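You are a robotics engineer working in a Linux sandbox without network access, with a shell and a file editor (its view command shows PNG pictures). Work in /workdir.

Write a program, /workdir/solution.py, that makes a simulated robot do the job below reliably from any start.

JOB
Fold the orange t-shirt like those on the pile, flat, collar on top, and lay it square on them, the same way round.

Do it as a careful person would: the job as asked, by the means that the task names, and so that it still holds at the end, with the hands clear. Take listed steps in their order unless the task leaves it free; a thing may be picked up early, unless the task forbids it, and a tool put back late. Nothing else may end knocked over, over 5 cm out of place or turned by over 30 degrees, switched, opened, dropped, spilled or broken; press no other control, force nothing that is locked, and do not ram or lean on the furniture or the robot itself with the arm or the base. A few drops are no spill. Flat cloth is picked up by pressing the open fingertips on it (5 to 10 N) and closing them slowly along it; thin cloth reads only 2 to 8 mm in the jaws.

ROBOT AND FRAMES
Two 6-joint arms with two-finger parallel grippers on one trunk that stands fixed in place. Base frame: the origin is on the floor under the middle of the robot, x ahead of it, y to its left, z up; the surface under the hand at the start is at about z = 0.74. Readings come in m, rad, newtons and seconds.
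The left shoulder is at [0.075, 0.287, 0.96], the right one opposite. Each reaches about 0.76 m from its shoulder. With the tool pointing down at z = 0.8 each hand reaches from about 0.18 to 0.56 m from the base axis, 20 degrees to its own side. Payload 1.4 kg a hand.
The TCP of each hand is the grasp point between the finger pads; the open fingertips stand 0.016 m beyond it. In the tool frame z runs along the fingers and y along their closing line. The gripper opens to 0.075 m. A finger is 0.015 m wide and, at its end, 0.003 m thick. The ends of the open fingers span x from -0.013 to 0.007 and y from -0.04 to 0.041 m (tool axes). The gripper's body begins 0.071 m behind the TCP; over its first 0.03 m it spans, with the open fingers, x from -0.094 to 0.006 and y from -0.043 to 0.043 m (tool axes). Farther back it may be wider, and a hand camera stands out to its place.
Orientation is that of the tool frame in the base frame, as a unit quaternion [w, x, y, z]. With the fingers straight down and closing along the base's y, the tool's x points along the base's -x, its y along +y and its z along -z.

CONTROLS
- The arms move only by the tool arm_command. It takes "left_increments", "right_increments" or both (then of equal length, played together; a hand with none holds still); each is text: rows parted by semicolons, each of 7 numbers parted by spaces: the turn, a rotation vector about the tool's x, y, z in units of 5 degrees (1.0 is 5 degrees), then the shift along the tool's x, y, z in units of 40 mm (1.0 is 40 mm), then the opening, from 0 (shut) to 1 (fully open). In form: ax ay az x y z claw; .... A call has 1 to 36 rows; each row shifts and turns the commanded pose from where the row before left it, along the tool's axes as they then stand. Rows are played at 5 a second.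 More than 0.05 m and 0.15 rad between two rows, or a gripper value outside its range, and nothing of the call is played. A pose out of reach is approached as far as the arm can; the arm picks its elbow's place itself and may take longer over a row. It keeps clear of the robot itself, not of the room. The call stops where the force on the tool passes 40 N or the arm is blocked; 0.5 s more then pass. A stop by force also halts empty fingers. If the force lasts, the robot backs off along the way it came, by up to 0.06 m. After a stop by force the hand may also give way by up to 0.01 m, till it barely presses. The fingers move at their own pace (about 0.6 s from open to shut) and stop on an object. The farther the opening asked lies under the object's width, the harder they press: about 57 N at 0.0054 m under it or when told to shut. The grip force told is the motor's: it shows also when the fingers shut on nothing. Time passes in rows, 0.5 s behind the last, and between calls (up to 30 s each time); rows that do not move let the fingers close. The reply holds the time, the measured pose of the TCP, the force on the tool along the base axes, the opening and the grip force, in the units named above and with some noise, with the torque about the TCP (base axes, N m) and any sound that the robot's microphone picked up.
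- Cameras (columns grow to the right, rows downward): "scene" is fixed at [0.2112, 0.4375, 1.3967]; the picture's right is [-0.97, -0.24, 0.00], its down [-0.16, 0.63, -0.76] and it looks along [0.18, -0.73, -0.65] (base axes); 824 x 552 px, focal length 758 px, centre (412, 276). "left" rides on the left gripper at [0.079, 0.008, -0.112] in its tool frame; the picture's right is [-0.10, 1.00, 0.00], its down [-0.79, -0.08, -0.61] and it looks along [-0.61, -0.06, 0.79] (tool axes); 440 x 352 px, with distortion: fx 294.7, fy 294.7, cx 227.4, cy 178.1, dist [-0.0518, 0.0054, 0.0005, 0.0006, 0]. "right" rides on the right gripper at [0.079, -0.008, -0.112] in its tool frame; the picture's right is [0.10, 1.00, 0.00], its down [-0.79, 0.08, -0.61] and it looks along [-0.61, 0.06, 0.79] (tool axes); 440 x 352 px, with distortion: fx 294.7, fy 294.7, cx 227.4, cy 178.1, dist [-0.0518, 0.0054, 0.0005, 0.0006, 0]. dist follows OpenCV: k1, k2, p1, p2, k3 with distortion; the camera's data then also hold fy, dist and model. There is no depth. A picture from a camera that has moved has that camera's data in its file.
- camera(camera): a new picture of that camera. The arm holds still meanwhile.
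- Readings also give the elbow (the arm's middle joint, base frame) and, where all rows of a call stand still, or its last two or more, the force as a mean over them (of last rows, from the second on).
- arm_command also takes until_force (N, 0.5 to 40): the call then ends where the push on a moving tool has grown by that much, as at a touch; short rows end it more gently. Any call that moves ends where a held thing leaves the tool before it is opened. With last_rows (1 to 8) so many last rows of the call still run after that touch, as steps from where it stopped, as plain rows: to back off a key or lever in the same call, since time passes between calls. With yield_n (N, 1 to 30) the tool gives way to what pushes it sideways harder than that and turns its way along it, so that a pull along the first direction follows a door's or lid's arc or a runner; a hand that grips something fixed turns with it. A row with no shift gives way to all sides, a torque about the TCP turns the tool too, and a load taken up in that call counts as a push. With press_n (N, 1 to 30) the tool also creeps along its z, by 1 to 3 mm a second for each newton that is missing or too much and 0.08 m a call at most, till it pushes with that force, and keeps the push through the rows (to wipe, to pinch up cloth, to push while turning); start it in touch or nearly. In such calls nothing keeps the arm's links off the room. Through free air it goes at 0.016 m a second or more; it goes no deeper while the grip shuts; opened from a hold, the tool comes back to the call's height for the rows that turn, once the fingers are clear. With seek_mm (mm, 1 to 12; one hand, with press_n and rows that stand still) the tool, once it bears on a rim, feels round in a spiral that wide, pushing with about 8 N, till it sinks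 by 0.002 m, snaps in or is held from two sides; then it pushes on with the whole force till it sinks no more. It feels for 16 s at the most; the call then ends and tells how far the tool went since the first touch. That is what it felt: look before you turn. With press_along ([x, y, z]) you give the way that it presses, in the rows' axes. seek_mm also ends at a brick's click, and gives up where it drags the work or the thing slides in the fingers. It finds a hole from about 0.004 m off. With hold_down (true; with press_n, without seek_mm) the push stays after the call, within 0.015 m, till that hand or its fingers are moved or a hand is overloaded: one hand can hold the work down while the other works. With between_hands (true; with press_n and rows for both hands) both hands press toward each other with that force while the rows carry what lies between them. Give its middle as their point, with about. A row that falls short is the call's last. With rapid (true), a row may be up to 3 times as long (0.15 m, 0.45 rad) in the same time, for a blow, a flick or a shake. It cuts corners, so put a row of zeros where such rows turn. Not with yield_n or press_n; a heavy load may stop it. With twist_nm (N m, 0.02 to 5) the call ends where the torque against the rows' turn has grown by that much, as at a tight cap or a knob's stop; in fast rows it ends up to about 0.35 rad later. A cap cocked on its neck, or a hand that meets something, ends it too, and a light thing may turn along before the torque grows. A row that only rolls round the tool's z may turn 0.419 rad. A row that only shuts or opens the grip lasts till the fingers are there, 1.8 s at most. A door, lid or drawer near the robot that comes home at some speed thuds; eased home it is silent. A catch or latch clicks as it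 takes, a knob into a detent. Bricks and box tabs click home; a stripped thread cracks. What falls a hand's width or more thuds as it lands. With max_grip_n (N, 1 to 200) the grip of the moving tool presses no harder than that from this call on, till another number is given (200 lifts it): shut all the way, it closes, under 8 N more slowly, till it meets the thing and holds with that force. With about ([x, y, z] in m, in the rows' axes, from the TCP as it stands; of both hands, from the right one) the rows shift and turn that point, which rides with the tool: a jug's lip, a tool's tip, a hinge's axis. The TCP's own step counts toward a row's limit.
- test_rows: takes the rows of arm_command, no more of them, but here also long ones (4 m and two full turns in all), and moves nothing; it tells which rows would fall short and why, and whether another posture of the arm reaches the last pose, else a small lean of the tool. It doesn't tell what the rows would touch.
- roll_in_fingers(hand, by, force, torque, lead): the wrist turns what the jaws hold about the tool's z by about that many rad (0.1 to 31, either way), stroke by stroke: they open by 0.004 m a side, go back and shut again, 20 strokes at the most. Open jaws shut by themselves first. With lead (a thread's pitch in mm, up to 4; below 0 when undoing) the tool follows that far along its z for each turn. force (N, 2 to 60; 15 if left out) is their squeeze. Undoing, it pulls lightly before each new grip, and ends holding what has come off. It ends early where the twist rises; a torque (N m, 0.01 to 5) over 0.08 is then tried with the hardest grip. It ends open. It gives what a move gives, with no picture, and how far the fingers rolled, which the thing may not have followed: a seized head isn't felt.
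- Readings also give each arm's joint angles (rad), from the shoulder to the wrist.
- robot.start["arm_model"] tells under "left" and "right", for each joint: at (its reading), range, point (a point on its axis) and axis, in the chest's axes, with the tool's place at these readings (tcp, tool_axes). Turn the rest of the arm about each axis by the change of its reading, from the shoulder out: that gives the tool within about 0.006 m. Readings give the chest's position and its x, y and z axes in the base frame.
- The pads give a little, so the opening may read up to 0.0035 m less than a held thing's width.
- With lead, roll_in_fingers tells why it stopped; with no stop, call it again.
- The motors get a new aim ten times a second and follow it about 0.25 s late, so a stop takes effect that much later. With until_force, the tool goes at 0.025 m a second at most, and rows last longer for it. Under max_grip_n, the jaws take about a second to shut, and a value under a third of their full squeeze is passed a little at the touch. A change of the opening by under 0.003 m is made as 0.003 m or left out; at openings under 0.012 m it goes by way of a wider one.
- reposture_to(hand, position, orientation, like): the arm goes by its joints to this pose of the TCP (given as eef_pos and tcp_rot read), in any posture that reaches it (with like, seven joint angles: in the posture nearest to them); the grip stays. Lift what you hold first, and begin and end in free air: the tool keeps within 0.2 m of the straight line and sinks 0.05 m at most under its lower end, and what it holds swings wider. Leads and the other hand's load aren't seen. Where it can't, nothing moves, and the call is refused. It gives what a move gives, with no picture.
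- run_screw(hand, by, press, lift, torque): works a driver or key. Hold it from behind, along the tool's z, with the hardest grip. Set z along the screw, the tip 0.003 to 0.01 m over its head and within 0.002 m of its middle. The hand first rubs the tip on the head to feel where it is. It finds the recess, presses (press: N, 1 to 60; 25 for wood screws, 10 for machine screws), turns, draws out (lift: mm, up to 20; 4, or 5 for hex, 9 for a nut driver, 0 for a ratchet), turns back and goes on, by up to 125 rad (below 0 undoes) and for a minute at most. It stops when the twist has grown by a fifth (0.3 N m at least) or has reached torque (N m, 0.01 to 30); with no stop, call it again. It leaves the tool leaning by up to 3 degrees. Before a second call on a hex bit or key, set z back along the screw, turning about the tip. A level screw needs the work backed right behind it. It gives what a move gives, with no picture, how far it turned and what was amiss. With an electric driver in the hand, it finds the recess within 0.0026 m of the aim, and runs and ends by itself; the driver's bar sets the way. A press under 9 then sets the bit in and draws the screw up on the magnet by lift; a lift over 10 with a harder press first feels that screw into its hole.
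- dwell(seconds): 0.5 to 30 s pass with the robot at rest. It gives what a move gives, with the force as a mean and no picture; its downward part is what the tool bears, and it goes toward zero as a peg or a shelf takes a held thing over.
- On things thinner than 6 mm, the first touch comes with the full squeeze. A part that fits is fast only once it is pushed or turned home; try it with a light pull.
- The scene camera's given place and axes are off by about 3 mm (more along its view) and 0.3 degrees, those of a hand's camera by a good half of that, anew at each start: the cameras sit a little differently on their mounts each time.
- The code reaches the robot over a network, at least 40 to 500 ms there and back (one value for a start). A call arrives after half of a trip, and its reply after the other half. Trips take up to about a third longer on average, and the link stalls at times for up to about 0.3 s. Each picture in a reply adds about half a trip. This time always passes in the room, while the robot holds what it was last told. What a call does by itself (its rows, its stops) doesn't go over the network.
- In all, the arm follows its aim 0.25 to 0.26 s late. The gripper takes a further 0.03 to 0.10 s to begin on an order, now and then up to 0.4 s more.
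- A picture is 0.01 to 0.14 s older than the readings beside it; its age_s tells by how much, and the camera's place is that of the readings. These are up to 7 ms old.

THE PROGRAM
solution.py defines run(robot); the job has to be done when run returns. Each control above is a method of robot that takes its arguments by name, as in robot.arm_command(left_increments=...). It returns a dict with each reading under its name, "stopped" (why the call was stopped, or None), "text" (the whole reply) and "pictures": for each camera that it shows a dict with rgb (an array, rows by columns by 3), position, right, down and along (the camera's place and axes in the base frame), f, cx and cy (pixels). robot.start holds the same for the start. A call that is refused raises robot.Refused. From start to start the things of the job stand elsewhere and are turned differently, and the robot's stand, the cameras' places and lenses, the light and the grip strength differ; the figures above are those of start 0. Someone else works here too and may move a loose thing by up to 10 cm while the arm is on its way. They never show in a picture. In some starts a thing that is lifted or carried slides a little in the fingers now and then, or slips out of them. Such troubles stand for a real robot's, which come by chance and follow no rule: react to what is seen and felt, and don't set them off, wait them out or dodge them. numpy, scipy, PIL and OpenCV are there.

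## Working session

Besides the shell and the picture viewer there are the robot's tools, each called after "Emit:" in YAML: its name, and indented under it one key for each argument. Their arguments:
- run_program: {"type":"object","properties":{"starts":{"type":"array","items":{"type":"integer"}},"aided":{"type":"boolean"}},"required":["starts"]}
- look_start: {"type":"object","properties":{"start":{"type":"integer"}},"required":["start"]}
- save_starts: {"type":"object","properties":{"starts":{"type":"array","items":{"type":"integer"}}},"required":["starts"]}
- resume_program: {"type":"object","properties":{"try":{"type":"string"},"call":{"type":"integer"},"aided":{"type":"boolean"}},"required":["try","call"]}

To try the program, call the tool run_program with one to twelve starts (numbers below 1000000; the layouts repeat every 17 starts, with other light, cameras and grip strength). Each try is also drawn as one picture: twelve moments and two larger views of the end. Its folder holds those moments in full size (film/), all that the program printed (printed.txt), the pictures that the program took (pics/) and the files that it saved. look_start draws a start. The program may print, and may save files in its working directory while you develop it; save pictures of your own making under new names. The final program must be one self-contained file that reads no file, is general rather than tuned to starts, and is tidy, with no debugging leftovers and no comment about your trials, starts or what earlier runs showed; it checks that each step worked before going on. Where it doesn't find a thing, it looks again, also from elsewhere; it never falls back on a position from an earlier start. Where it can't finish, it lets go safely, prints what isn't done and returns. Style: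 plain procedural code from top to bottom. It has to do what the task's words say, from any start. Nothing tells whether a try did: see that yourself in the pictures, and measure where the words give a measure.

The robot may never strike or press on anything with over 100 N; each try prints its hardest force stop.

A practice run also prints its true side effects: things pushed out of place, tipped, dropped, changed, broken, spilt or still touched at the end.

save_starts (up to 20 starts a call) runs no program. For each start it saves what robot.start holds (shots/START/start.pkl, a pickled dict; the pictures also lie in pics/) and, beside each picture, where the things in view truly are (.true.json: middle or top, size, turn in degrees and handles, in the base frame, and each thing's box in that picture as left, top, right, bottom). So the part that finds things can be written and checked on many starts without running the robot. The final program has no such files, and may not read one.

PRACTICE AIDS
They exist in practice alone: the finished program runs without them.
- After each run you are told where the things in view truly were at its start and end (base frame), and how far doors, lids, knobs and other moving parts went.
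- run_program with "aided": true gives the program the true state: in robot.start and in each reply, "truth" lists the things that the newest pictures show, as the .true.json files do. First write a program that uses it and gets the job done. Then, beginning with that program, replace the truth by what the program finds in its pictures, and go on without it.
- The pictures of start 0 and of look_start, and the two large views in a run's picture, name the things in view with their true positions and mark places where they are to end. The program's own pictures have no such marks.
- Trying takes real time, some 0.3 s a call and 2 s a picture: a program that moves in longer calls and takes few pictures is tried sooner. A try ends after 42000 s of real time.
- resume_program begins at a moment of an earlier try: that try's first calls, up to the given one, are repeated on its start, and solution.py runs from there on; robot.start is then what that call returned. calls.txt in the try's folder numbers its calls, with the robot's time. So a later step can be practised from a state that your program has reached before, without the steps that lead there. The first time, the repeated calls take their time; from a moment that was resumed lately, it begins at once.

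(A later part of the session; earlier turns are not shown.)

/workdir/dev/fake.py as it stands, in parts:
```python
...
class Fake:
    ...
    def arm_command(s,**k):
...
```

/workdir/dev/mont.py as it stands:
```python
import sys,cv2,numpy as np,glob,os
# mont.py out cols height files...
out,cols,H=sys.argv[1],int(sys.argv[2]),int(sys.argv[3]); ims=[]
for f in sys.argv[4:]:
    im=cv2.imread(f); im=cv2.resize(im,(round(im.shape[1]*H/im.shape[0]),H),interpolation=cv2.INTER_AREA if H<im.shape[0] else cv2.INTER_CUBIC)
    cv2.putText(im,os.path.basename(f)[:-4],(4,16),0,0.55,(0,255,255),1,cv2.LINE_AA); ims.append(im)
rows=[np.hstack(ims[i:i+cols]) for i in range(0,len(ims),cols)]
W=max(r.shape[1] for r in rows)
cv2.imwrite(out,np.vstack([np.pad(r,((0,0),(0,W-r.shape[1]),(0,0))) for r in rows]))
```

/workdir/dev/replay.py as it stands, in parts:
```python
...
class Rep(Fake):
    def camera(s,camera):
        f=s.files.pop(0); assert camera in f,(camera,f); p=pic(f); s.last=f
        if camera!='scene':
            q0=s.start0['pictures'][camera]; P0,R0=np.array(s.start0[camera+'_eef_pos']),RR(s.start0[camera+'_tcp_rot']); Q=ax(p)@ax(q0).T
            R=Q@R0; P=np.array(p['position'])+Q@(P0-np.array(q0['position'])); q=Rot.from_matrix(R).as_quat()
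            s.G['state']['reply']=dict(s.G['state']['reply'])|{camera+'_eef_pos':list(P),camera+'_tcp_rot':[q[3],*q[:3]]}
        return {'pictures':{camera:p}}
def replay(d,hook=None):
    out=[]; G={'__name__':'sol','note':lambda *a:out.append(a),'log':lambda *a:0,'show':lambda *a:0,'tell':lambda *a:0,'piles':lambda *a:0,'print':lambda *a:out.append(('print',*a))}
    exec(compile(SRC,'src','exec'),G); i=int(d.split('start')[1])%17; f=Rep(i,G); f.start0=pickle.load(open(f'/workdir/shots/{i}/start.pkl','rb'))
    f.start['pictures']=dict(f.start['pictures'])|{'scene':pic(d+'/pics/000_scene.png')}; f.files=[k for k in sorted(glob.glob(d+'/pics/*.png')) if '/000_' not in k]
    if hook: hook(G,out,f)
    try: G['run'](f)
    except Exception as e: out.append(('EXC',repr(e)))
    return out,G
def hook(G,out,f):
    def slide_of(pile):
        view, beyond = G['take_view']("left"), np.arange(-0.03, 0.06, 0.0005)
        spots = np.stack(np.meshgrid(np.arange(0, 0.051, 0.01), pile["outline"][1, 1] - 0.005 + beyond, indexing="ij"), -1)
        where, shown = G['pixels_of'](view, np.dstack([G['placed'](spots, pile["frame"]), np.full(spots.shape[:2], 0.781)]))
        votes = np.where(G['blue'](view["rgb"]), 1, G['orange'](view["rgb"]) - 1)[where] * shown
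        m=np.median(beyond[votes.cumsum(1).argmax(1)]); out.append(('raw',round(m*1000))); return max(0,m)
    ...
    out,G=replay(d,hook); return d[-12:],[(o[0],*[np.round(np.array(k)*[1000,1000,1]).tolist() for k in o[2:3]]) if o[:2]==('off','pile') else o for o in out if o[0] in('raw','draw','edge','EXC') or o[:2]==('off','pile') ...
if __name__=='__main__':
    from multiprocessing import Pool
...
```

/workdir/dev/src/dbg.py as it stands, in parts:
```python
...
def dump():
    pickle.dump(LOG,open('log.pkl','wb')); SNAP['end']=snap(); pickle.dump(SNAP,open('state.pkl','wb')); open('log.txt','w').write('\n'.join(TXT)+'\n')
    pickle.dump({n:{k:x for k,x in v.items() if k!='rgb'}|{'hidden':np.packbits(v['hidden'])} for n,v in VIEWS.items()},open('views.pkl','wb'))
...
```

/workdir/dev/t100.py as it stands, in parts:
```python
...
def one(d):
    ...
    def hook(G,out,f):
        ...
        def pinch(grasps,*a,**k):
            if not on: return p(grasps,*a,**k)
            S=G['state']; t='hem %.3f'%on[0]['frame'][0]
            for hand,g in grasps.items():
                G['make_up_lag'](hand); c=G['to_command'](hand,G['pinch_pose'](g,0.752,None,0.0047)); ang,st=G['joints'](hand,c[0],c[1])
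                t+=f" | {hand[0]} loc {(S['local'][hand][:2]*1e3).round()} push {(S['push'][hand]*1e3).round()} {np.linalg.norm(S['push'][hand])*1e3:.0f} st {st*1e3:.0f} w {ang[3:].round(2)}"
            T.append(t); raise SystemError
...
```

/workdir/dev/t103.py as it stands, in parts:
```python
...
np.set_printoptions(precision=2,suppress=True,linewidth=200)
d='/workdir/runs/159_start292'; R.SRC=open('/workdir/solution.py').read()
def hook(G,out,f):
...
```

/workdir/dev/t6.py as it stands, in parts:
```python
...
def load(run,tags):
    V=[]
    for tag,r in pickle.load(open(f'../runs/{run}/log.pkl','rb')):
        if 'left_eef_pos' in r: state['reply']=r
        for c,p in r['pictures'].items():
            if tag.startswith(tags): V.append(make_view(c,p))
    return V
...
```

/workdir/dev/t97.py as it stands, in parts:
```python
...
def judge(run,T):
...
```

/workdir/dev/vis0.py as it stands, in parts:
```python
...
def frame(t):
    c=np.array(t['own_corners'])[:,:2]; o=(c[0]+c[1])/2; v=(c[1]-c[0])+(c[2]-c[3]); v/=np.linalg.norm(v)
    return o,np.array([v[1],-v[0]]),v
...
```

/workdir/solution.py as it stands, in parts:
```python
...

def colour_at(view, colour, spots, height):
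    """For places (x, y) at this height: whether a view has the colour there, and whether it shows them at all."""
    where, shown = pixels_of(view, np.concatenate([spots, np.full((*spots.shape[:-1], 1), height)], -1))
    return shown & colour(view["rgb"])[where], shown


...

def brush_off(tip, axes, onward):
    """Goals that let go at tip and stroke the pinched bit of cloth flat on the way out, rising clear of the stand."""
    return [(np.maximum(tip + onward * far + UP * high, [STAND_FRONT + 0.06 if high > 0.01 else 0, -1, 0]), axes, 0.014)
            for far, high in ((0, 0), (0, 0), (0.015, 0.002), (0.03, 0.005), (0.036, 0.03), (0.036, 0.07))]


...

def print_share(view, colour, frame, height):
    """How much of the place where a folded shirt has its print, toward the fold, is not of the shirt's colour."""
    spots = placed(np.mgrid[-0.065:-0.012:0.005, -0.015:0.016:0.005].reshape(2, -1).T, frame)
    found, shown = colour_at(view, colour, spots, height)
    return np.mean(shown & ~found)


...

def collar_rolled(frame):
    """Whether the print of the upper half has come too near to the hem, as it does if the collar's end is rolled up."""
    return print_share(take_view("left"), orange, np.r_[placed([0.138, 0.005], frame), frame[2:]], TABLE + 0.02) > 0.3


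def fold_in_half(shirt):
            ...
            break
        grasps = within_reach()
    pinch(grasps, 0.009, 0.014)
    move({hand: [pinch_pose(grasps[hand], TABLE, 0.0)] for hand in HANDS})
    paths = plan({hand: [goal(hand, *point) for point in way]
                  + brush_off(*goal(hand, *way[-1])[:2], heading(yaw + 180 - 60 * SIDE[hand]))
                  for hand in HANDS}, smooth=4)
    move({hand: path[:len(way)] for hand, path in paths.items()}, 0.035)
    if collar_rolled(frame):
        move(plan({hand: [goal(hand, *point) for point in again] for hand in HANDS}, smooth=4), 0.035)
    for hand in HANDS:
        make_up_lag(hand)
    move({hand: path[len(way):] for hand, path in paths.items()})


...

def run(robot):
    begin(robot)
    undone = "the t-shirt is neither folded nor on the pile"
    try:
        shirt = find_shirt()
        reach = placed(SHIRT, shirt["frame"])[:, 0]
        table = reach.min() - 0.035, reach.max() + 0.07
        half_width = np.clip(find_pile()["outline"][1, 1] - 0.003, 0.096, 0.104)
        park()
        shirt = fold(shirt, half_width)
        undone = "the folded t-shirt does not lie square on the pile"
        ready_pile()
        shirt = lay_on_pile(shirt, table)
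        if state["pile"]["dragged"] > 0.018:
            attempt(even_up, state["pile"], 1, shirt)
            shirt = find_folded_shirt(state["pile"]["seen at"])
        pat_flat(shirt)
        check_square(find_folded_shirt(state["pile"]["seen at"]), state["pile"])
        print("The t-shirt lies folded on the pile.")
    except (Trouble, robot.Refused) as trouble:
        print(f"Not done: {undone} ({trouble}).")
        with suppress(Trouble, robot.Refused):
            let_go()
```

Emit:
run_program:
  starts: [306,307,308,309,310,311,312,313,314,315,316,317]

```text
start 306: the program ran to its end; ended at 264 s after 133 calls; force stops 0; side effects: none; picture: runs/165_start306/film.png
truly, at the start (base frame, m): orange t-shirt middle [0.457, -0.049, 0.742], its own corners (two of the hem, then the upper outer ends) [[0.19, -0.221, 0.742], [0.205, 0.144, 0.742], [0.594, 0.221, 0.743], [0.573, -0.328, 0.743]], the middle of its top edge [0.681, -0.057, 0.742], 100% lying open; folded blue t-shirt middle [0.383, 0.349, 0.771], turned -95.0 degrees; folded grey t-shirt middle [0.383, 0.346, 0.75], turned -96.0 degrees
truly, at the end (base frame, m): orange t-shirt middle [0.372, 0.354, 0.795], its own corners (two of the hem, then the upper outer ends) [[0.486, 0.345, 0.797], [0.471, 0.352, 0.793], [0.403, 0.38, 0.798], [0.355, 0.318, 0.79]], the middle of its top edge [0.469, 0.335, 0.798], 24% lying open; folded blue t-shirt middle [0.385, 0.353, 0.771], turned -95.0 degrees; folded grey t-shirt middle [0.383, 0.347, 0.75], turned -96.0 degrees
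The t-shirt lies folded on the pile.

start 307: the program ran to its end; ended at 246 s after 130 calls; force stops 0; side effects: none; picture: runs/165_start307/film.png
truly, at the start (base frame, m): orange t-shirt middle [0.442, -0.038, 0.742], its own corners (two of the hem, then the upper outer ends) [[0.187, -0.227, 0.742], [0.178, 0.138, 0.742], [0.562, 0.24, 0.743], [0.576, -0.309, 0.743]], the middle of its top edge [0.666, -0.032, 0.742], 100% lying open; folded blue t-shirt middle [0.422, 0.395, 0.771], turned -94.0 degrees; folded grey t-shirt middle [0.422, 0.392, 0.75], turned -96.0 degrees
truly, at the end (base frame, m): orange t-shirt middle [0.413, 0.404, 0.794], its own corners (two of the hem, then the upper outer ends) [[0.513, 0.392, 0.794], [0.51, 0.385, 0.791], [0.47, 0.459, 0.798], [0.406, 0.386, 0.79]], the middle of its top edge [0.511, 0.377, 0.797], 24% lying open; folded blue t-shirt middle [0.422, 0.396, 0.771], turned -94.0 degrees; folded grey t-shirt middle [0.422, 0.392, 0.75], turned -96.0 degrees
The t-shirt lies folded on the pile.

start 308: the program ran to its end; ended at 270 s after 140 calls; force stops 0; side effects: none; picture: runs/165_start308/film.png
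truly, at the start (base frame, m): orange t-shirt middle [0.436, -0.041, 0.742], its own corners (two of the hem, then the upper outer ends) [[0.176, -0.223, 0.742], [0.177, 0.142, 0.743], [0.563, 0.233, 0.743], [0.562, -0.316, 0.743]], the middle of its top edge [0.66, -0.042, 0.742], 100% lying open; folded blue t-shirt middle [0.388, 0.411, 0.771], turned -61.0 degrees; folded grey t-shirt middle [0.388, 0.412, 0.75], turned -63.0 degrees
truly, at the end (base frame, m): orange t-shirt middle [0.38, 0.42, 0.795], its own corners (two of the hem, then the upper outer ends) [[0.452, 0.49, 0.792], [0.482, 0.453, 0.79], [0.386, 0.491, 0.796], [0.387, 0.397, 0.79]], the middle of its top edge [0.478, 0.479, 0.783], 25% lying open; folded blue t-shirt middle [0.375, 0.428, 0.771], turned -61.0 degrees; folded grey t-shirt middle [0.388, 0.414, 0.75], turned -63.0 degrees
The t-shirt lies folded on the pile.

start 309: the program ran to its end; ended at 311 s after 161 calls; force stops 0; side effects: none; picture: runs/165_start309/film.png
truly, at the start (base frame, m): orange t-shirt middle [0.514, -0.114, 0.742], its own corners (two of the hem, then the upper outer ends) [[0.252, -0.293, 0.742], [0.257, 0.071, 0.742], [0.644, 0.158, 0.743], [0.637, -0.39, 0.743]], the middle of its top edge [0.738, -0.117, 0.742], 100% lying open; folded blue t-shirt middle [0.501, 0.345, 0.771], turned -96.0 degrees; folded grey t-shirt middle [0.502, 0.341, 0.75], turned -97.0 degrees
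truly, at the end (base frame, m): orange t-shirt middle [0.497, 0.359, 0.795], its own corners (two of the hem, then the upper outer ends) [[0.604, 0.369, 0.788], [0.602, 0.313, 0.797], [0.537, 0.402, 0.802], [0.528, 0.323, 0.791]], the middle of its top edge [0.614, 0.349, 0.786], 25% lying open; folded grey t-shirt middle [0.502, 0.342, 0.75], turned -97.0 degrees
The t-shirt lies folded on the pile.

start 310: the program ran to its end; ended at 330 s after 157 calls; force stops 0; side effects: none; picture: runs/165_start310/film.png
truly, at the start (base frame, m): orange t-shirt middle [0.507, 0.004, 0.742], its own corners (two of the hem, then the upper outer ends) [[0.251, -0.184, 0.742], [0.243, 0.18, 0.743], [0.628, 0.281, 0.743], [0.64, -0.268, 0.743]], the middle of its top edge [0.731, 0.009, 0.742], 100% lying open; folded blue t-shirt middle [0.45, 0.527, 0.771], turned -87.0 degrees; folded grey t-shirt middle [0.453, 0.53, 0.75], turned -88.0 degrees
truly, at the end (base frame, m): orange t-shirt middle [0.444, 0.539, 0.793], its own corners (two of the hem, then the upper outer ends) [[0.552, 0.559, 0.791], [0.566, 0.534, 0.794], [0.463, 0.596, 0.794], [0.438, 0.513, 0.79]], the middle of its top edge [0.553, 0.54, 0.795], 25% lying open; folded blue t-shirt middle [0.443, 0.546, 0.771], turned -86.0 degrees; folded grey t-shirt middle [0.453, 0.531, 0.75], turned -88.0 degrees
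The t-shirt lies folded on the pile.

start 311: the program ran to its end; ended at 264 s after 132 calls; force stops 0; side effects: none; picture: runs/165_start311/film.png
truly, at the start (base frame, m): orange t-shirt middle [0.437, -0.114, 0.742], its own corners (two of the hem, then the upper outer ends) [[0.185, -0.307, 0.742], [0.17, 0.058, 0.742], [0.552, 0.166, 0.743], [0.575, -0.383, 0.743]], the middle of its top edge [0.661, -0.105, 0.742], 100% lying open; folded blue t-shirt middle [0.362, 0.375, 0.771], turned -90.0 degrees; folded grey t-shirt middle [0.362, 0.376, 0.75], turned -92.0 degrees
truly, at the end (base frame, m): orange t-shirt middle [0.366, 0.381, 0.795], its own corners (two of the hem, then the upper outer ends) [[0.482, 0.385, 0.799], [0.474, 0.38, 0.79], [0.422, 0.434, 0.801], [0.357, 0.354, 0.796]], the middle of its top edge [0.459, 0.376, 0.799], 24% lying open; folded blue t-shirt middle [0.365, 0.382, 0.771], turned -91.0 degrees; folded grey t-shirt middle [0.363, 0.376, 0.75], turned -92.0 degrees
The t-shirt lies folded on the pile.

start 312: the program ran to its end; ended at 295 s after 144 calls; force stops 0; side effects: none; picture: runs/165_start312/film.png
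truly, at the start (base frame, m): orange t-shirt middle [0.501, -0.103, 0.742], its own corners (two of the hem, then the upper outer ends) [[0.242, -0.287, 0.742], [0.24, 0.078, 0.743], [0.626, 0.172, 0.743], [0.629, -0.377, 0.743]], the middle of its top edge [0.725, -0.102, 0.742], 100% lying open
truly, at the end (base frame, m): orange t-shirt middle [0.525, 0.38, 0.795], its own corners (two of the hem, then the upper outer ends) [[0.637, 0.358, 0.79], [0.625, 0.341, 0.792], [0.577, 0.405, 0.801], [0.509, 0.356, 0.79]], the middle of its top edge [0.619, 0.33, 0.795], 25% lying open; folded blue t-shirt middle [0.53, 0.381, 0.771], turned -116.0 degrees; folded grey t-shirt middle [0.527, 0.38, 0.75], turned -116.0 degrees
The t-shirt lies folded on the pile.

start 313: the program ran to its end; ended at 299 s after 142 calls; force stops 0; side effects: none; picture: runs/165_start313/film.png
truly, at the start (base frame, m): orange t-shirt middle [0.456, -0.009, 0.742], its own corners (two of the hem, then the upper outer ends) [[0.211, -0.21, 0.742], [0.183, 0.154, 0.742], [0.562, 0.275, 0.743], [0.603, -0.273, 0.743]], the middle of its top edge [0.679, 0.008, 0.742], 100% lying open; folded blue t-shirt middle [0.435, 0.427, 0.771], turned -89.0 degrees; folded grey t-shirt middle [0.435, 0.429, 0.75], turned -90.0 degrees
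truly, at the end (base frame, m): orange t-shirt middle [0.427, 0.443, 0.794], its own corners (two of the hem, then the upper outer ends) [[0.536, 0.479, 0.791], [0.549, 0.469, 0.798], [0.452, 0.499, 0.801], [0.415, 0.415, 0.791]], the middle of its top edge [0.53, 0.459, 0.8], 26% lying open; folded blue t-shirt middle [0.435, 0.451, 0.771], turned -89.0 degrees; folded grey t-shirt middle [0.436, 0.432, 0.75], turned -90.0 degrees
The t-shirt lies folded on the pile.

start 314: the program ran to its end; ended at 322 s after 145 calls; force stops 0; side effects: none; picture: runs/165_start314/film.png
truly, at the start (base frame, m): orange t-shirt middle [0.452, -0.016, 0.742], its own corners (two of the hem, then the upper outer ends) [[0.175, -0.171, 0.742], [0.212, 0.192, 0.742], [0.606, 0.244, 0.742], [0.55, -0.302, 0.742]], the middle of its top edge [0.675, -0.039, 0.742], 100% lying open; folded blue t-shirt middle [0.303, 0.45, 0.771], turned -76.0 degrees; folded grey t-shirt middle [0.306, 0.457, 0.75], turned -77.0 degrees
truly, at the end (base frame, m): orange t-shirt middle [0.297, 0.466, 0.793], its own corners (two of the hem, then the upper outer ends) [[0.394, 0.506, 0.791], [0.407, 0.47, 0.789], [0.33, 0.547, 0.801], [0.301, 0.439, 0.793]], the middle of its top edge [0.408, 0.491, 0.784], 25% lying open; folded blue t-shirt middle [0.292, 0.479, 0.771], turned -75.0 degrees; folded grey t-shirt middle [0.306, 0.459, 0.75], turned -77.0 degrees
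The t-shirt lies folded on the pile.

start 315: the program ran to its end; ended at 282 s after 129 calls; force stops 0; side effects: none; picture: runs/165_start315/film.png
truly, at the start (base frame, m): orange t-shirt middle [0.447, -0.016, 0.742], its own corners (two of the hem, then the upper outer ends) [[0.176, -0.181, 0.742], [0.2, 0.183, 0.742], [0.591, 0.25, 0.743], [0.556, -0.298, 0.743]], the middle of its top edge [0.67, -0.03, 0.742], 100% lying open; folded blue t-shirt middle [0.502, 0.432, 0.771], turned -68.0 degrees; folded grey t-shirt middle [0.504, 0.435, 0.75], turned -70.0 degrees
truly, at the end (base frame, m): orange t-shirt middle [0.493, 0.423, 0.793], its own corners (two of the hem, then the upper outer ends) [[0.586, 0.494, 0.791], [0.595, 0.47, 0.792], [0.523, 0.485, 0.799], [0.492, 0.397, 0.798]], the middle of its top edge [0.592, 0.471, 0.794], 26% lying open; folded blue t-shirt middle [0.5, 0.435, 0.771], turned -67.0 degrees; folded grey t-shirt middle [0.504, 0.435, 0.75], turned -70.0 degrees
The t-shirt lies folded on the pile.

start 316: the program ran to its end; ended at 311 s after 160 calls; force stops 0; side effects: none; picture: runs/165_start316/film.png
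truly, at the start (base frame, m): orange t-shirt middle [0.523, -0.108, 0.742], its own corners (two of the hem, then the upper outer ends) [[0.249, -0.268, 0.742], [0.279, 0.095, 0.742], [0.672, 0.155, 0.743], [0.627, -0.392, 0.742]], the middle of its top edge [0.746, -0.126, 0.742], 100% lying open; folded blue t-shirt middle [0.535, 0.381, 0.771], turned -108.0 degrees; folded grey t-shirt middle [0.535, 0.38, 0.75], turned -109.0 degrees
truly, at the end (base frame, m): orange t-shirt middle [0.54, 0.378, 0.794], its own corners (two of the hem, then the upper outer ends) [[0.594, 0.345, 0.791], [0.609, 0.316, 0.791], [0.616, 0.426, 0.791], [0.581, 0.36, 0.794]], the middle of its top edge [0.582, 0.362, 0.815], 25% lying open; folded blue t-shirt middle [0.541, 0.389, 0.771], turned -109.0 degrees; folded grey t-shirt middle [0.536, 0.382, 0.75], turned -109.0 degrees
Trying again: the left hand has not got all layers of the shirt.
The t-shirt lies folded on the pile.

start 317: the program ran to its end; ended at 279 s after 132 calls; force stops 0; side effects: none; picture: runs/165_start317/film.png
truly, at the start (base frame, m): orange t-shirt middle [0.481, -0.057, 0.742], its own corners (two of the hem, then the upper outer ends) [[0.204, -0.212, 0.742], [0.241, 0.151, 0.742], [0.635, 0.203, 0.743], [0.579, -0.343, 0.743]], the middle of its top edge [0.704, -0.08, 0.742], 100% lying open; folded blue t-shirt middle [0.399, 0.404, 0.771], turned -69.0 degrees; folded grey t-shirt middle [0.401, 0.408, 0.75], turned -70.0 degrees
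truly, at the end (base frame, m): orange t-shirt middle [0.384, 0.408, 0.794], its own corners (two of the hem, then the upper outer ends) [[0.466, 0.461, 0.788], [0.489, 0.446, 0.791], [0.41, 0.477, 0.804], [0.394, 0.371, 0.791]], the middle of its top edge [0.484, 0.459, 0.786], 25% lying open; folded blue t-shirt middle [0.397, 0.407, 0.771], turned -67.0 degrees; folded grey t-shirt middle [0.4, 0.408, 0.75], turned -70.0 degrees
The t-shirt lies folded on the pile.
```

```bash
cd /workdir/dev; cmp ../solution.py old/final_165.py && echo same; python3 fin2.py /tmp/f.png 380 '165*'; cat > /tmp/j.py <<'E'
import t97
t97.judge(165,{306:((.385,.353,-95),(.383,.347,-96)),307:((.422,.396,-94),(.422,.392,-96)),308:((.375,.428,-61),(.388,.414,-63)),309:((.503,.348,-96),(.502,.342,-97)),310:((.443,.546,-86),(.453,.531,-88)),311:((.365,.382,-91),(.363,.376,-92)),312:((.53,.381,-116),(.527,.38,-116)),313:((.435,.451,-89),(.436,.432,-90)),314:((.292,.479,-75),(.306,.459,-77)),315:((.5,.435,-67),(.504,.435,-70)),316:((.541,.389,-109),(.536,.382,-109)),317:((.397,.407,-67),(.4,.408,-70))})
E
PYTHONPATH=.:$PYTHONPATH python3 /tmp/j.py
```

```text
same
306 edges(fold,right,top,left) vs blue [-9 -4 -3 -6] vs grey [-7  3 -3  0] size diff [ 6 -2]
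307 edges(fold,right,top,left) vs blue [-10   5   0   3] vs grey [-9 11 -2  7] size diff [10 -2]
308 edges(fold,right,top,left) vs blue [  4 -12  12  -8] vs grey [-1  9  8 12] size diff [8 4]
309 edges(fold,right,top,left) vs blue [-3 10 11 10] vs grey [-3 17 12 18] size diff [14  0]
310 edges(fold,right,top,left) vs blue [ 5 -6 12 -4] vs grey [-3 11  4 14] size diff [7 2]
311 edges(fold,right,top,left) vs blue [ 2 -4  4 -7] vs grey [5 3 7 0] size diff [ 2 -3]
312 edges(fold,right,top,left) vs blue [ 1 -2  4 -1] vs grey [4 0 6 2] size diff [3 1]
313 edges(fold,right,top,left) vs blue [ -4 -21  16   3] vs grey [-7 -3 15 23] size diff [20 24]
314 edges(fold,right,top,left) vs blue [  2 -16   9 -16] vs grey [-6  9  1  8] size diff [7 0]
315 edges(fold,right,top,left) vs blue [ -6 -12   2  -8] vs grey [-9 -9  1 -4] size diff [8 4]
316 edges(fold,right,top,left) vs blue [  6 -15   5   0] vs grey [ 9 -7  7  8] size diff [-1 15]
317 edges(fold,right,top,left) vs blue [-8  8  2  6] vs grey [-15   4   1   7] size diff [10 -2]
```

View /tmp/f.png

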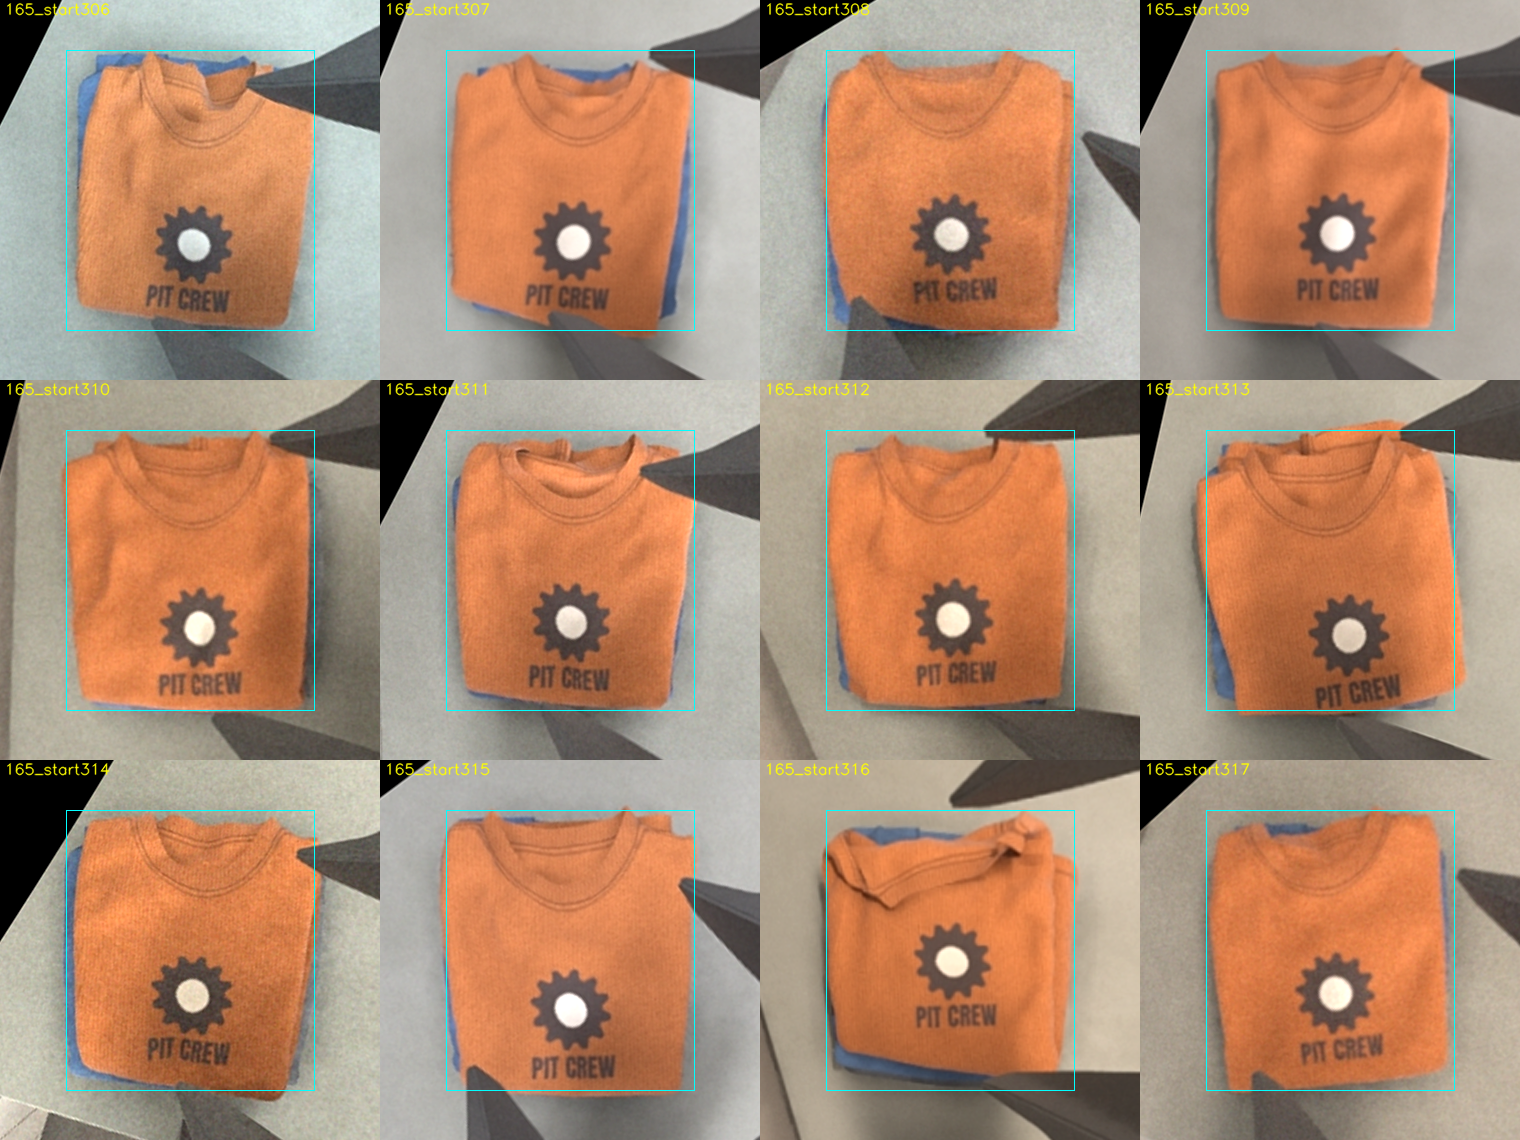

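```bash
cd /workdir/runs/165_start316/pics; ls *.png | tr '\n' ' '; python3 /workdir/dev/mont.py /tmp/m.png 4 370 $(ls *.png | awk '$0>="080" && $0<"115"') $(ls *.png | awk '$0>="128" && $0<"150"' | head -4); sed -n 66,84p ../calls.txt
```

```text
000_left.png 000_right.png 000_scene.png 003_left.png 006_left.png 010_right.png 013_right.png 017_left.png 019_left.png 024_right.png 031_left.png 044_left.png 048_right.png 053_left.png 059_right.png 070_left.png 074_right.png 084_left.png 088_right.png 093_left.png 094_right.png 096_left.png 097_right.png 103_left.png 110_left.png 113_right.png 117_left.png 120_left.png 125_left.png 127_left.png 136_left.png 138_left.png 141_left.png 146_left.png 152_left.png 155_left.png 158_left.png 163_left.png 166_left.png 168_left.png 170_left.png 172_left.png 174_left.png 176_left.png 179_left.png 183_left.png 195_left.png 66 138.6 s arm_command
67 138.8 s camera
68 142.0 s arm_command
69 146.1 s arm_command
70 147.2 s arm_command
71 147.4 s camera
72 147.8 s camera
73 149.1 s arm_command
74 149.3 s camera
75 149.6 s camera
76 151.1 s arm_command
77 153.7 s arm_command
78 154.6 s arm_command
79 159.9 s arm_command
80 160.1 s camera
81 163.8 s arm_command
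82 165.7 s arm_command
83 170.6 s arm_command
84 177.4 s arm_command
```

View /tmp/m.png

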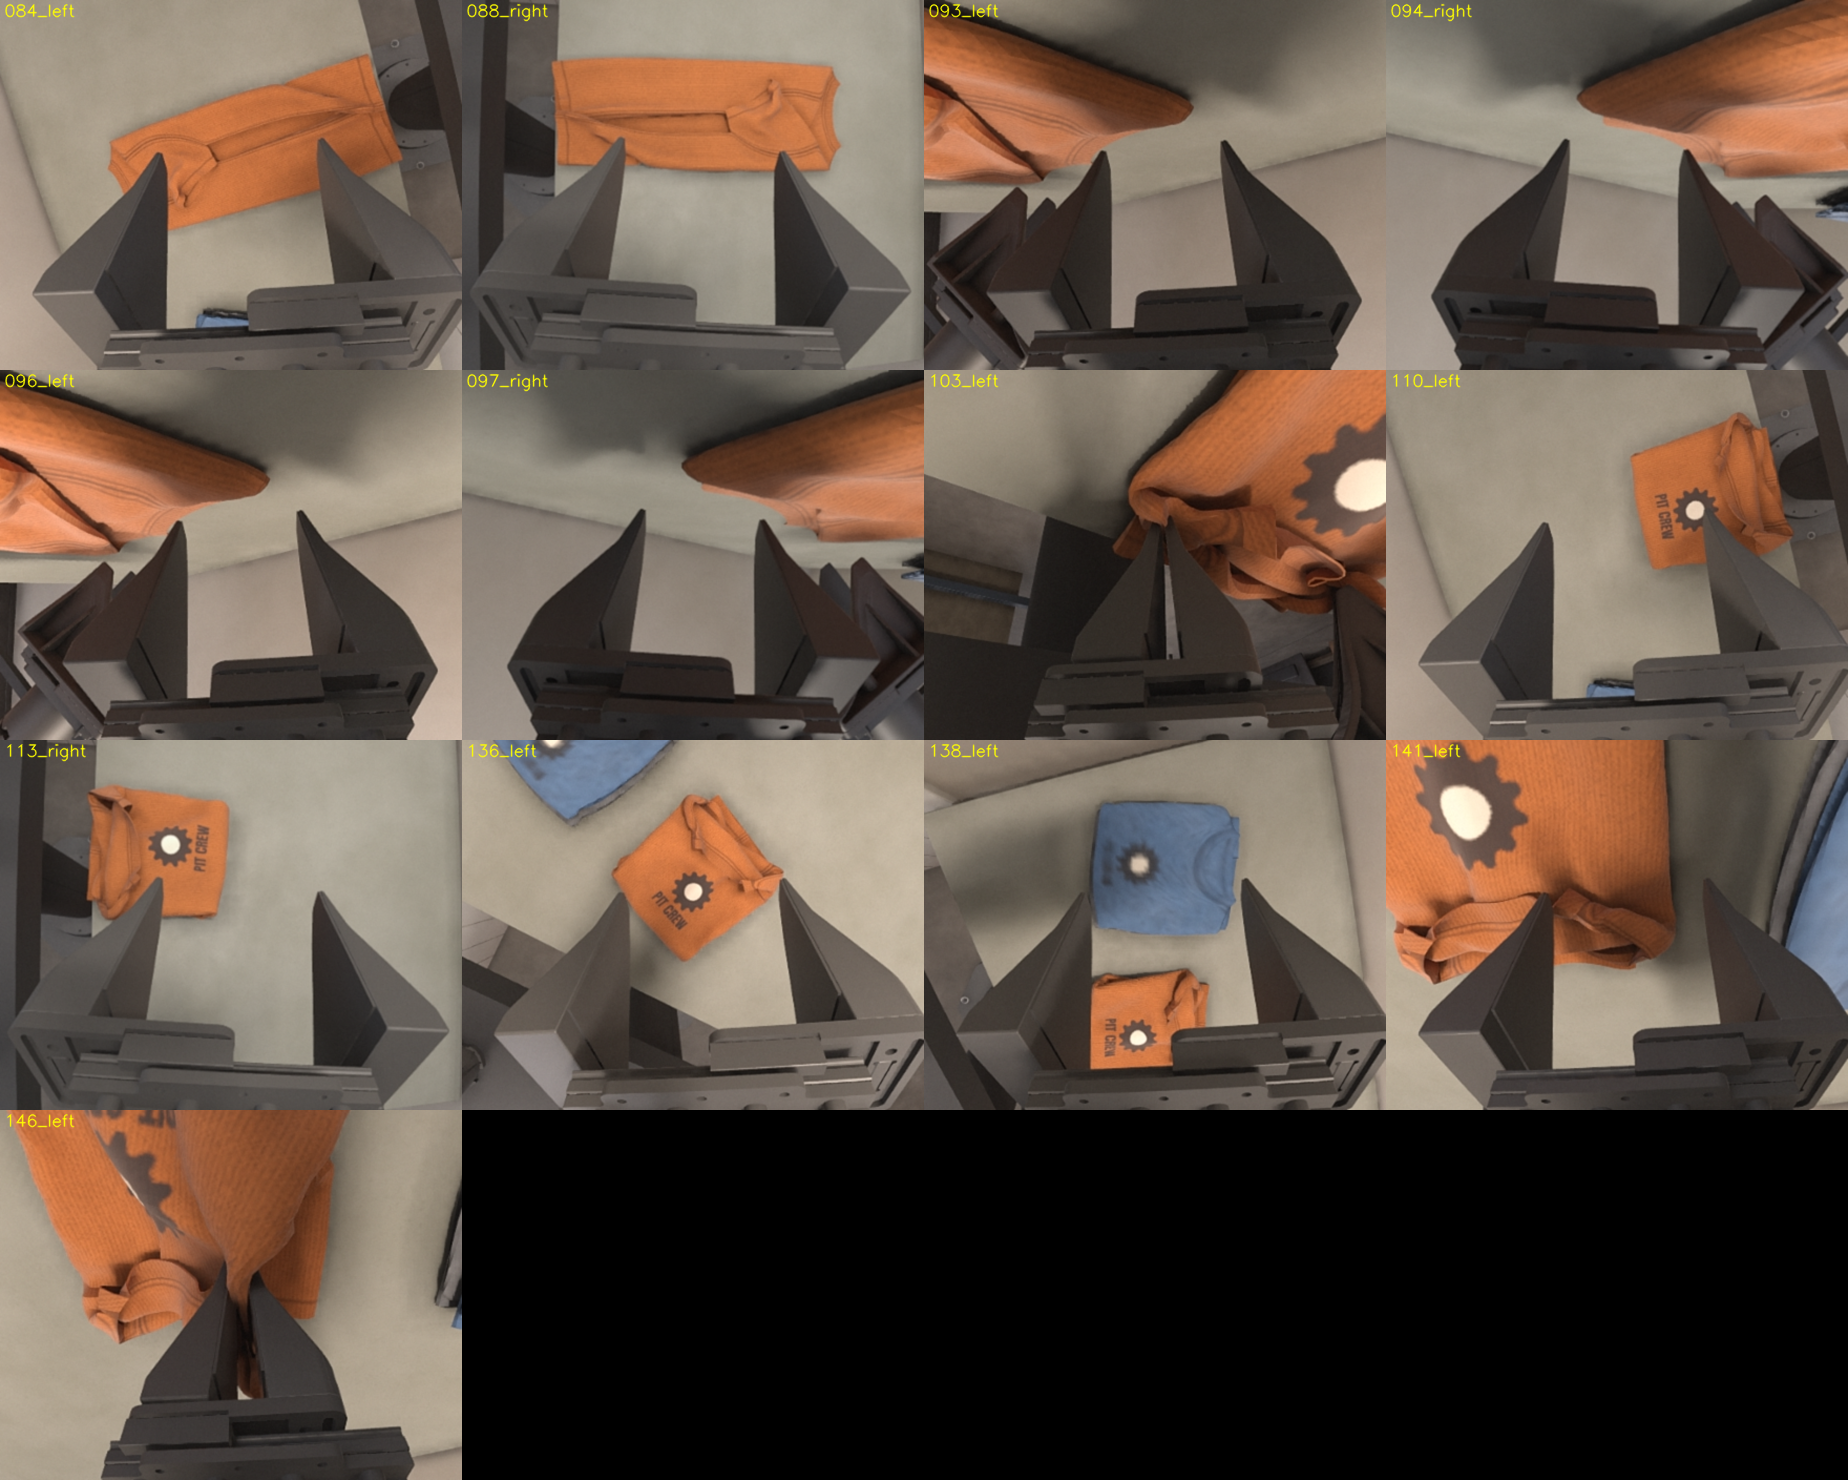

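```bash
cd /workdir/dev; cat > t105.py <<'E'
import replay as R,sys,glob,numpy as np
def one(d):
    R.SRC=open(d+'/solution.py').read(); T=[]
    def hook(G,out,f):
        def rolled(frame):
            v=G['take_view']('left'); row=''
            for a in np.arange(0.06,0.16,0.005):
                fo,sh=G['colour_at'](v,G['orange'],G['placed'](np.c_[np.full(7,a),np.arange(-0.01,0.021,0.005)],frame),0.76); row+=str(int(np.sum(sh&~fo))) if sh.any() else '.'
            S=G['state']
            T.extend([f.last,row,G['print_share'](v,G['orange'],np.r_[G['placed']([0.138,0.005],frame),frame[2:]],0.76).round(2),'hem %.3f'%frame[0],(S['local']['left']*1e3).round(),(S['local']['right']*1e3).round()])
            raise SystemError
        G['collar_rolled']=rolled
    R.replay(d,hook); return T
if __name__=='__main__':
    from multiprocessing import Pool
    with Pool(2) as P:
        for r in P.imap(one,[k for a in sys.argv[1:] for k in sorted(glob.glob('/workdir/runs/'+a))]): print(*r)
E
python3 t105.py '165*' | tee /tmp/o.txt; python3 mont.py /tmp/n.png 4 370 $(cut -d' ' -f1 /tmp/o.txt)
```

```text
/workdir/runs/165_start306/pics/090_left.png 00000000000000...... 0.0 hem 0.195 [4. 3. 1.] [-12.  -1.  -8.]
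/workdir/runs/165_start307/pics/085_left.png 000000000000........ 0.0 hem 0.181 [7. 1. 4.] [ 5. 16.  4.]
/workdir/runs/165_start308/pics/088_left.png 0000000000.......... 0.0 hem 0.171 [13. -6.  4.] [-2. -2. -2.]
/workdir/runs/165_start309/pics/112_left.png 000000000000020..... 0.01 hem 0.222 [ 5. -5. -2.] [5. 4. 0.]
/workdir/runs/165_start310/pics/101_left.png 0000000000000....... 0.0 hem 0.222 [10. -2.  4.] [2. 2. 7.]
/workdir/runs/165_start311/pics/089_left.png 0000000000000000.... 0.0 hem 0.185 [-0.  2.  2.] [ 1.  3. -2.]
/workdir/runs/165_start312/pics/087_left.png 00000000000000...... 0.0 hem 0.218 [ 3. -5.  3.] [ 9. -3.  4.]
/workdir/runs/165_start313/pics/089_left.png 000000000000000..... 0.0 hem 0.185 [ 1. -0.  9.] [ 3. -4.  1.]
/workdir/runs/165_start314/pics/088_left.png 000000000000........ 0.0 hem 0.184 [12.  1.  3.] [-3.  1. -5.]
/workdir/runs/165_start315/pics/086_left.png 000000000000000..... 0.0 hem 0.179 [1. 2. 6.] [-3.  7. -3.]
/workdir/runs/165_start316/pics/103_left.png 0000002577777642.... 0.56 hem 0.221 [ 1. -1. -2.] [-11.   9. -11.]
/workdir/runs/165_start317/pics/088_left.png 000000000000000..... 0.0 hem 0.211 [-2.  1. -2.] [ 8. -3.  7.]
```

View /tmp/n.png

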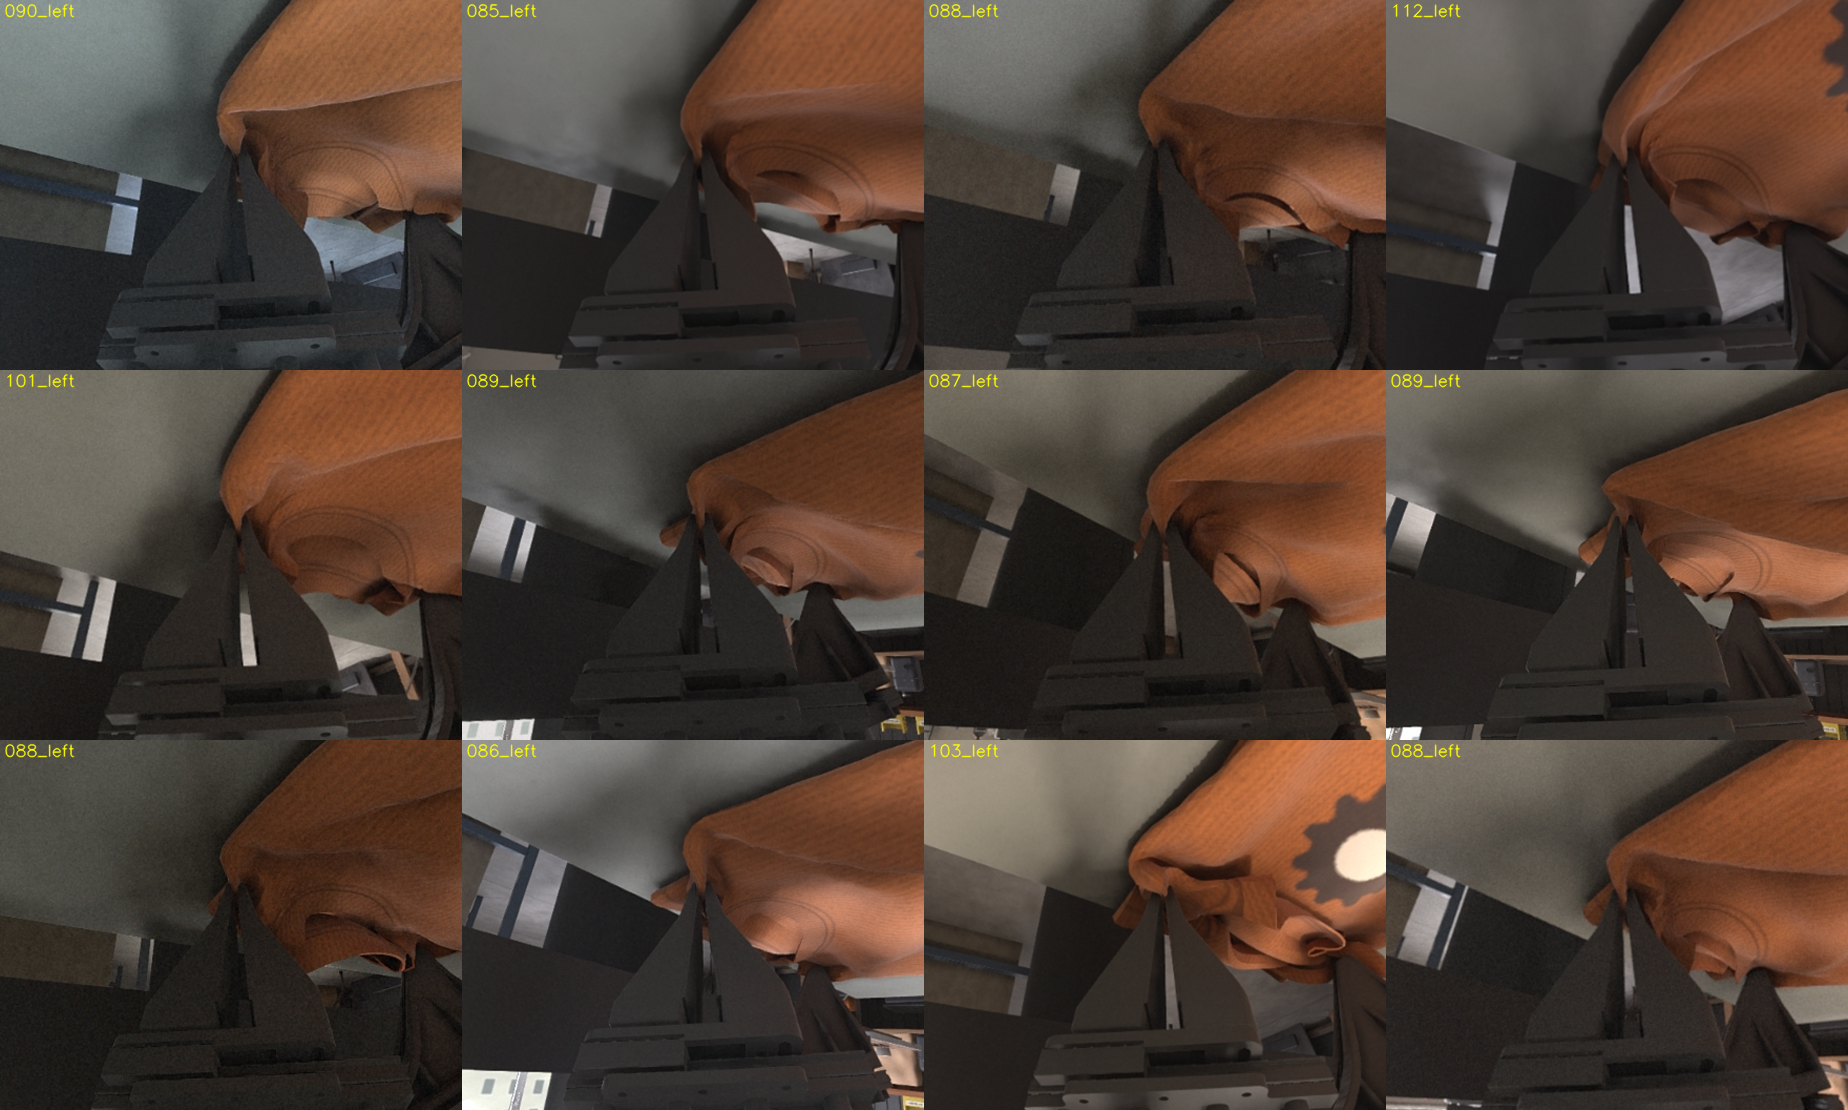

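```bash
cd /workdir/dev; cat > t106.py <<'E'
import replay as R,sys,json,pickle,os,numpy as np
d='/workdir/runs/165_start316'; src=open(d+'/solution.py').read(); L={}
def D(t): return f"[(end+0.03,0.07,1,{t}-0.004),(end+0.1,0.1,1,{t}),(end+0.14,0.1,1,{t})],[(*p,{t}-0.002) for p in way[7:-1]]+[way[-1]]"
V={'A':f"[{D(0.014)},{D(0.022)},{D(0.03)}]",'B':f"[{D(0.022)}]",'C':f"[{D(0.03)}]"}
src=src.replace("    if collar_rolled(frame):\n","    if extra(locals()):\n")
R.SRC=src
def hook(G,out,f):
    def extra(l):
        S=G['state']; c0=dict(S['command']); a=f.arm_command
        for n,v in V.items():
            L[n]=[]; S['command']=dict(c0)
            def arm(**k):
                L[n].append(k); return S['reply']
            f.arm_command=arm
            try:
                parts=eval(v,dict(l)); allp=sum(parts,[]); k=0
                P=G['plan']({h:[l['goal'](h,*p) for p in allp]+G['brush_off'](*l['goal'](h,*allp[-1])[:2],G['heading'](l['yaw']+180-60*G['SIDE'][h])) for h in G['HANDS']},smooth=4)
                for p in parts+[[0]*6]:
                    G['move']({h:q[k:k+len(p)] for h,q in P.items()},0.035); k+=len(p)
            except Exception as e: print(n,repr(e))
        raise SystemError
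    G['extra']=extra
if not os.path.exists('/tmp/V2.pkl') or pickle.load(open('/tmp/V2.pkl','rb'))[0]!=V:
    print(R.replay(d,hook)[0][-1]); pickle.dump((V,L),open('/tmp/V2.pkl','wb'))
L=pickle.load(open('/tmp/V2.pkl','rb'))[1]
open('/workdir/solution.py','w').write('''ROWS=%r
def run(robot):
    for k in ROWS:
        r=robot.arm_command(**k); print(r["t"],[(r[h+"_eef_pos"],r[h+"_finger_gap"],r[h+"_ft_force"]) for h in ("left","right")])
        for c in ("left","right"): robot.camera(camera=c)
'''%(L[sys.argv[1]],))
E
python3 t106.py A
```

```text
('EXC', 'SystemError()')
```

Emit:
resume_program:
  try: "165_start316"
  call: 80

```text
start 316: the program ran to its end; ended at 179 s after 21 calls; force stops 0; side effects: none; picture: runs/166_start316/film.png
truly, at the start (base frame, m): orange t-shirt middle [0.523, -0.108, 0.742], its own corners (two of the hem, then the upper outer ends) [[0.249, -0.268, 0.742], [0.279, 0.095, 0.742], [0.672, 0.155, 0.743], [0.627, -0.392, 0.742]], the middle of its top edge [0.746, -0.126, 0.742], 100% lying open; folded blue t-shirt middle [0.535, 0.381, 0.771], turned -108.0 degrees; folded grey t-shirt middle [0.535, 0.38, 0.75], turned -109.0 degrees
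truly, at the end (base frame, m): orange t-shirt middle [0.326, -0.002, 0.757], its own corners (two of the hem, then the upper outer ends) [[0.214, -0.001, 0.758], [0.218, -0.005, 0.749], [0.314, -0.02, 0.759], [0.323, -0.046, 0.749]], the middle of its top edge [0.236, 0.01, 0.753], 25% lying open; folded blue t-shirt middle [0.535, 0.381, 0.771], turned -108.0 degrees; folded grey t-shirt middle [0.535, 0.38, 0.75], turned -109.0 degrees
162.3 [([0.4068, 0.0913, 0.8571], 0.0023, [-2.6, -2.3, 0.5]), ([0.4186, -0.0735, 0.8633], 0.0031, [-2.0, 1.1, -0.6])]
164.9 [([0.2634, 0.0817, 0.7782], 0.0023, [-0.4, 0.3, 2.2]), ([0.2777, -0.0768, 0.7852], 0.0031, [0.4, 1.1, 1.4])]
167.6 [([0.4078, 0.0949, 0.8571], 0.0023, [-2.9, -2.9, -0.6]), ([0.4211, -0.078, 0.8635], 0.0031, [-2.9, 3.1, -1.1])]
170.4 [([0.2633, 0.0813, 0.7787], 0.0023, [0.1, -0.7, 2.1]), ([0.277, -0.0774, 0.784], 0.0031, [-0.2, -0.1, 1.8])]
173.1 [([0.4103, 0.0973, 0.8573], 0.0023, [-2.5, -4.5, 0.2]), ([0.4233, -0.0824, 0.8633], 0.0031, [-1.9, 4.5, -1.1])]
175.9 [([0.264, 0.0858, 0.7774], 0.0023, [0.4, -0.8, 0.7]), ([0.2737, -0.0821, 0.7832], 0.0031, [0.2, -1.0, 1.3])]
178.6 [([0.2512, 0.1192, 0.8434], 0.0144, [-0.5, -0.1, -1.4]), ([0.2609, -0.1102, 0.8497], 0.014, [0.3, -0.7, -1.1])]
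```

```bash
cd /workdir/runs; cp ../dev/old/final_165.py ../solution.py; python3 /workdir/dev/mont.py /tmp/m.png 4 330 $(ls 166_start316/pics/*.png | grep -v '/000')
```

```text
(no output)
```

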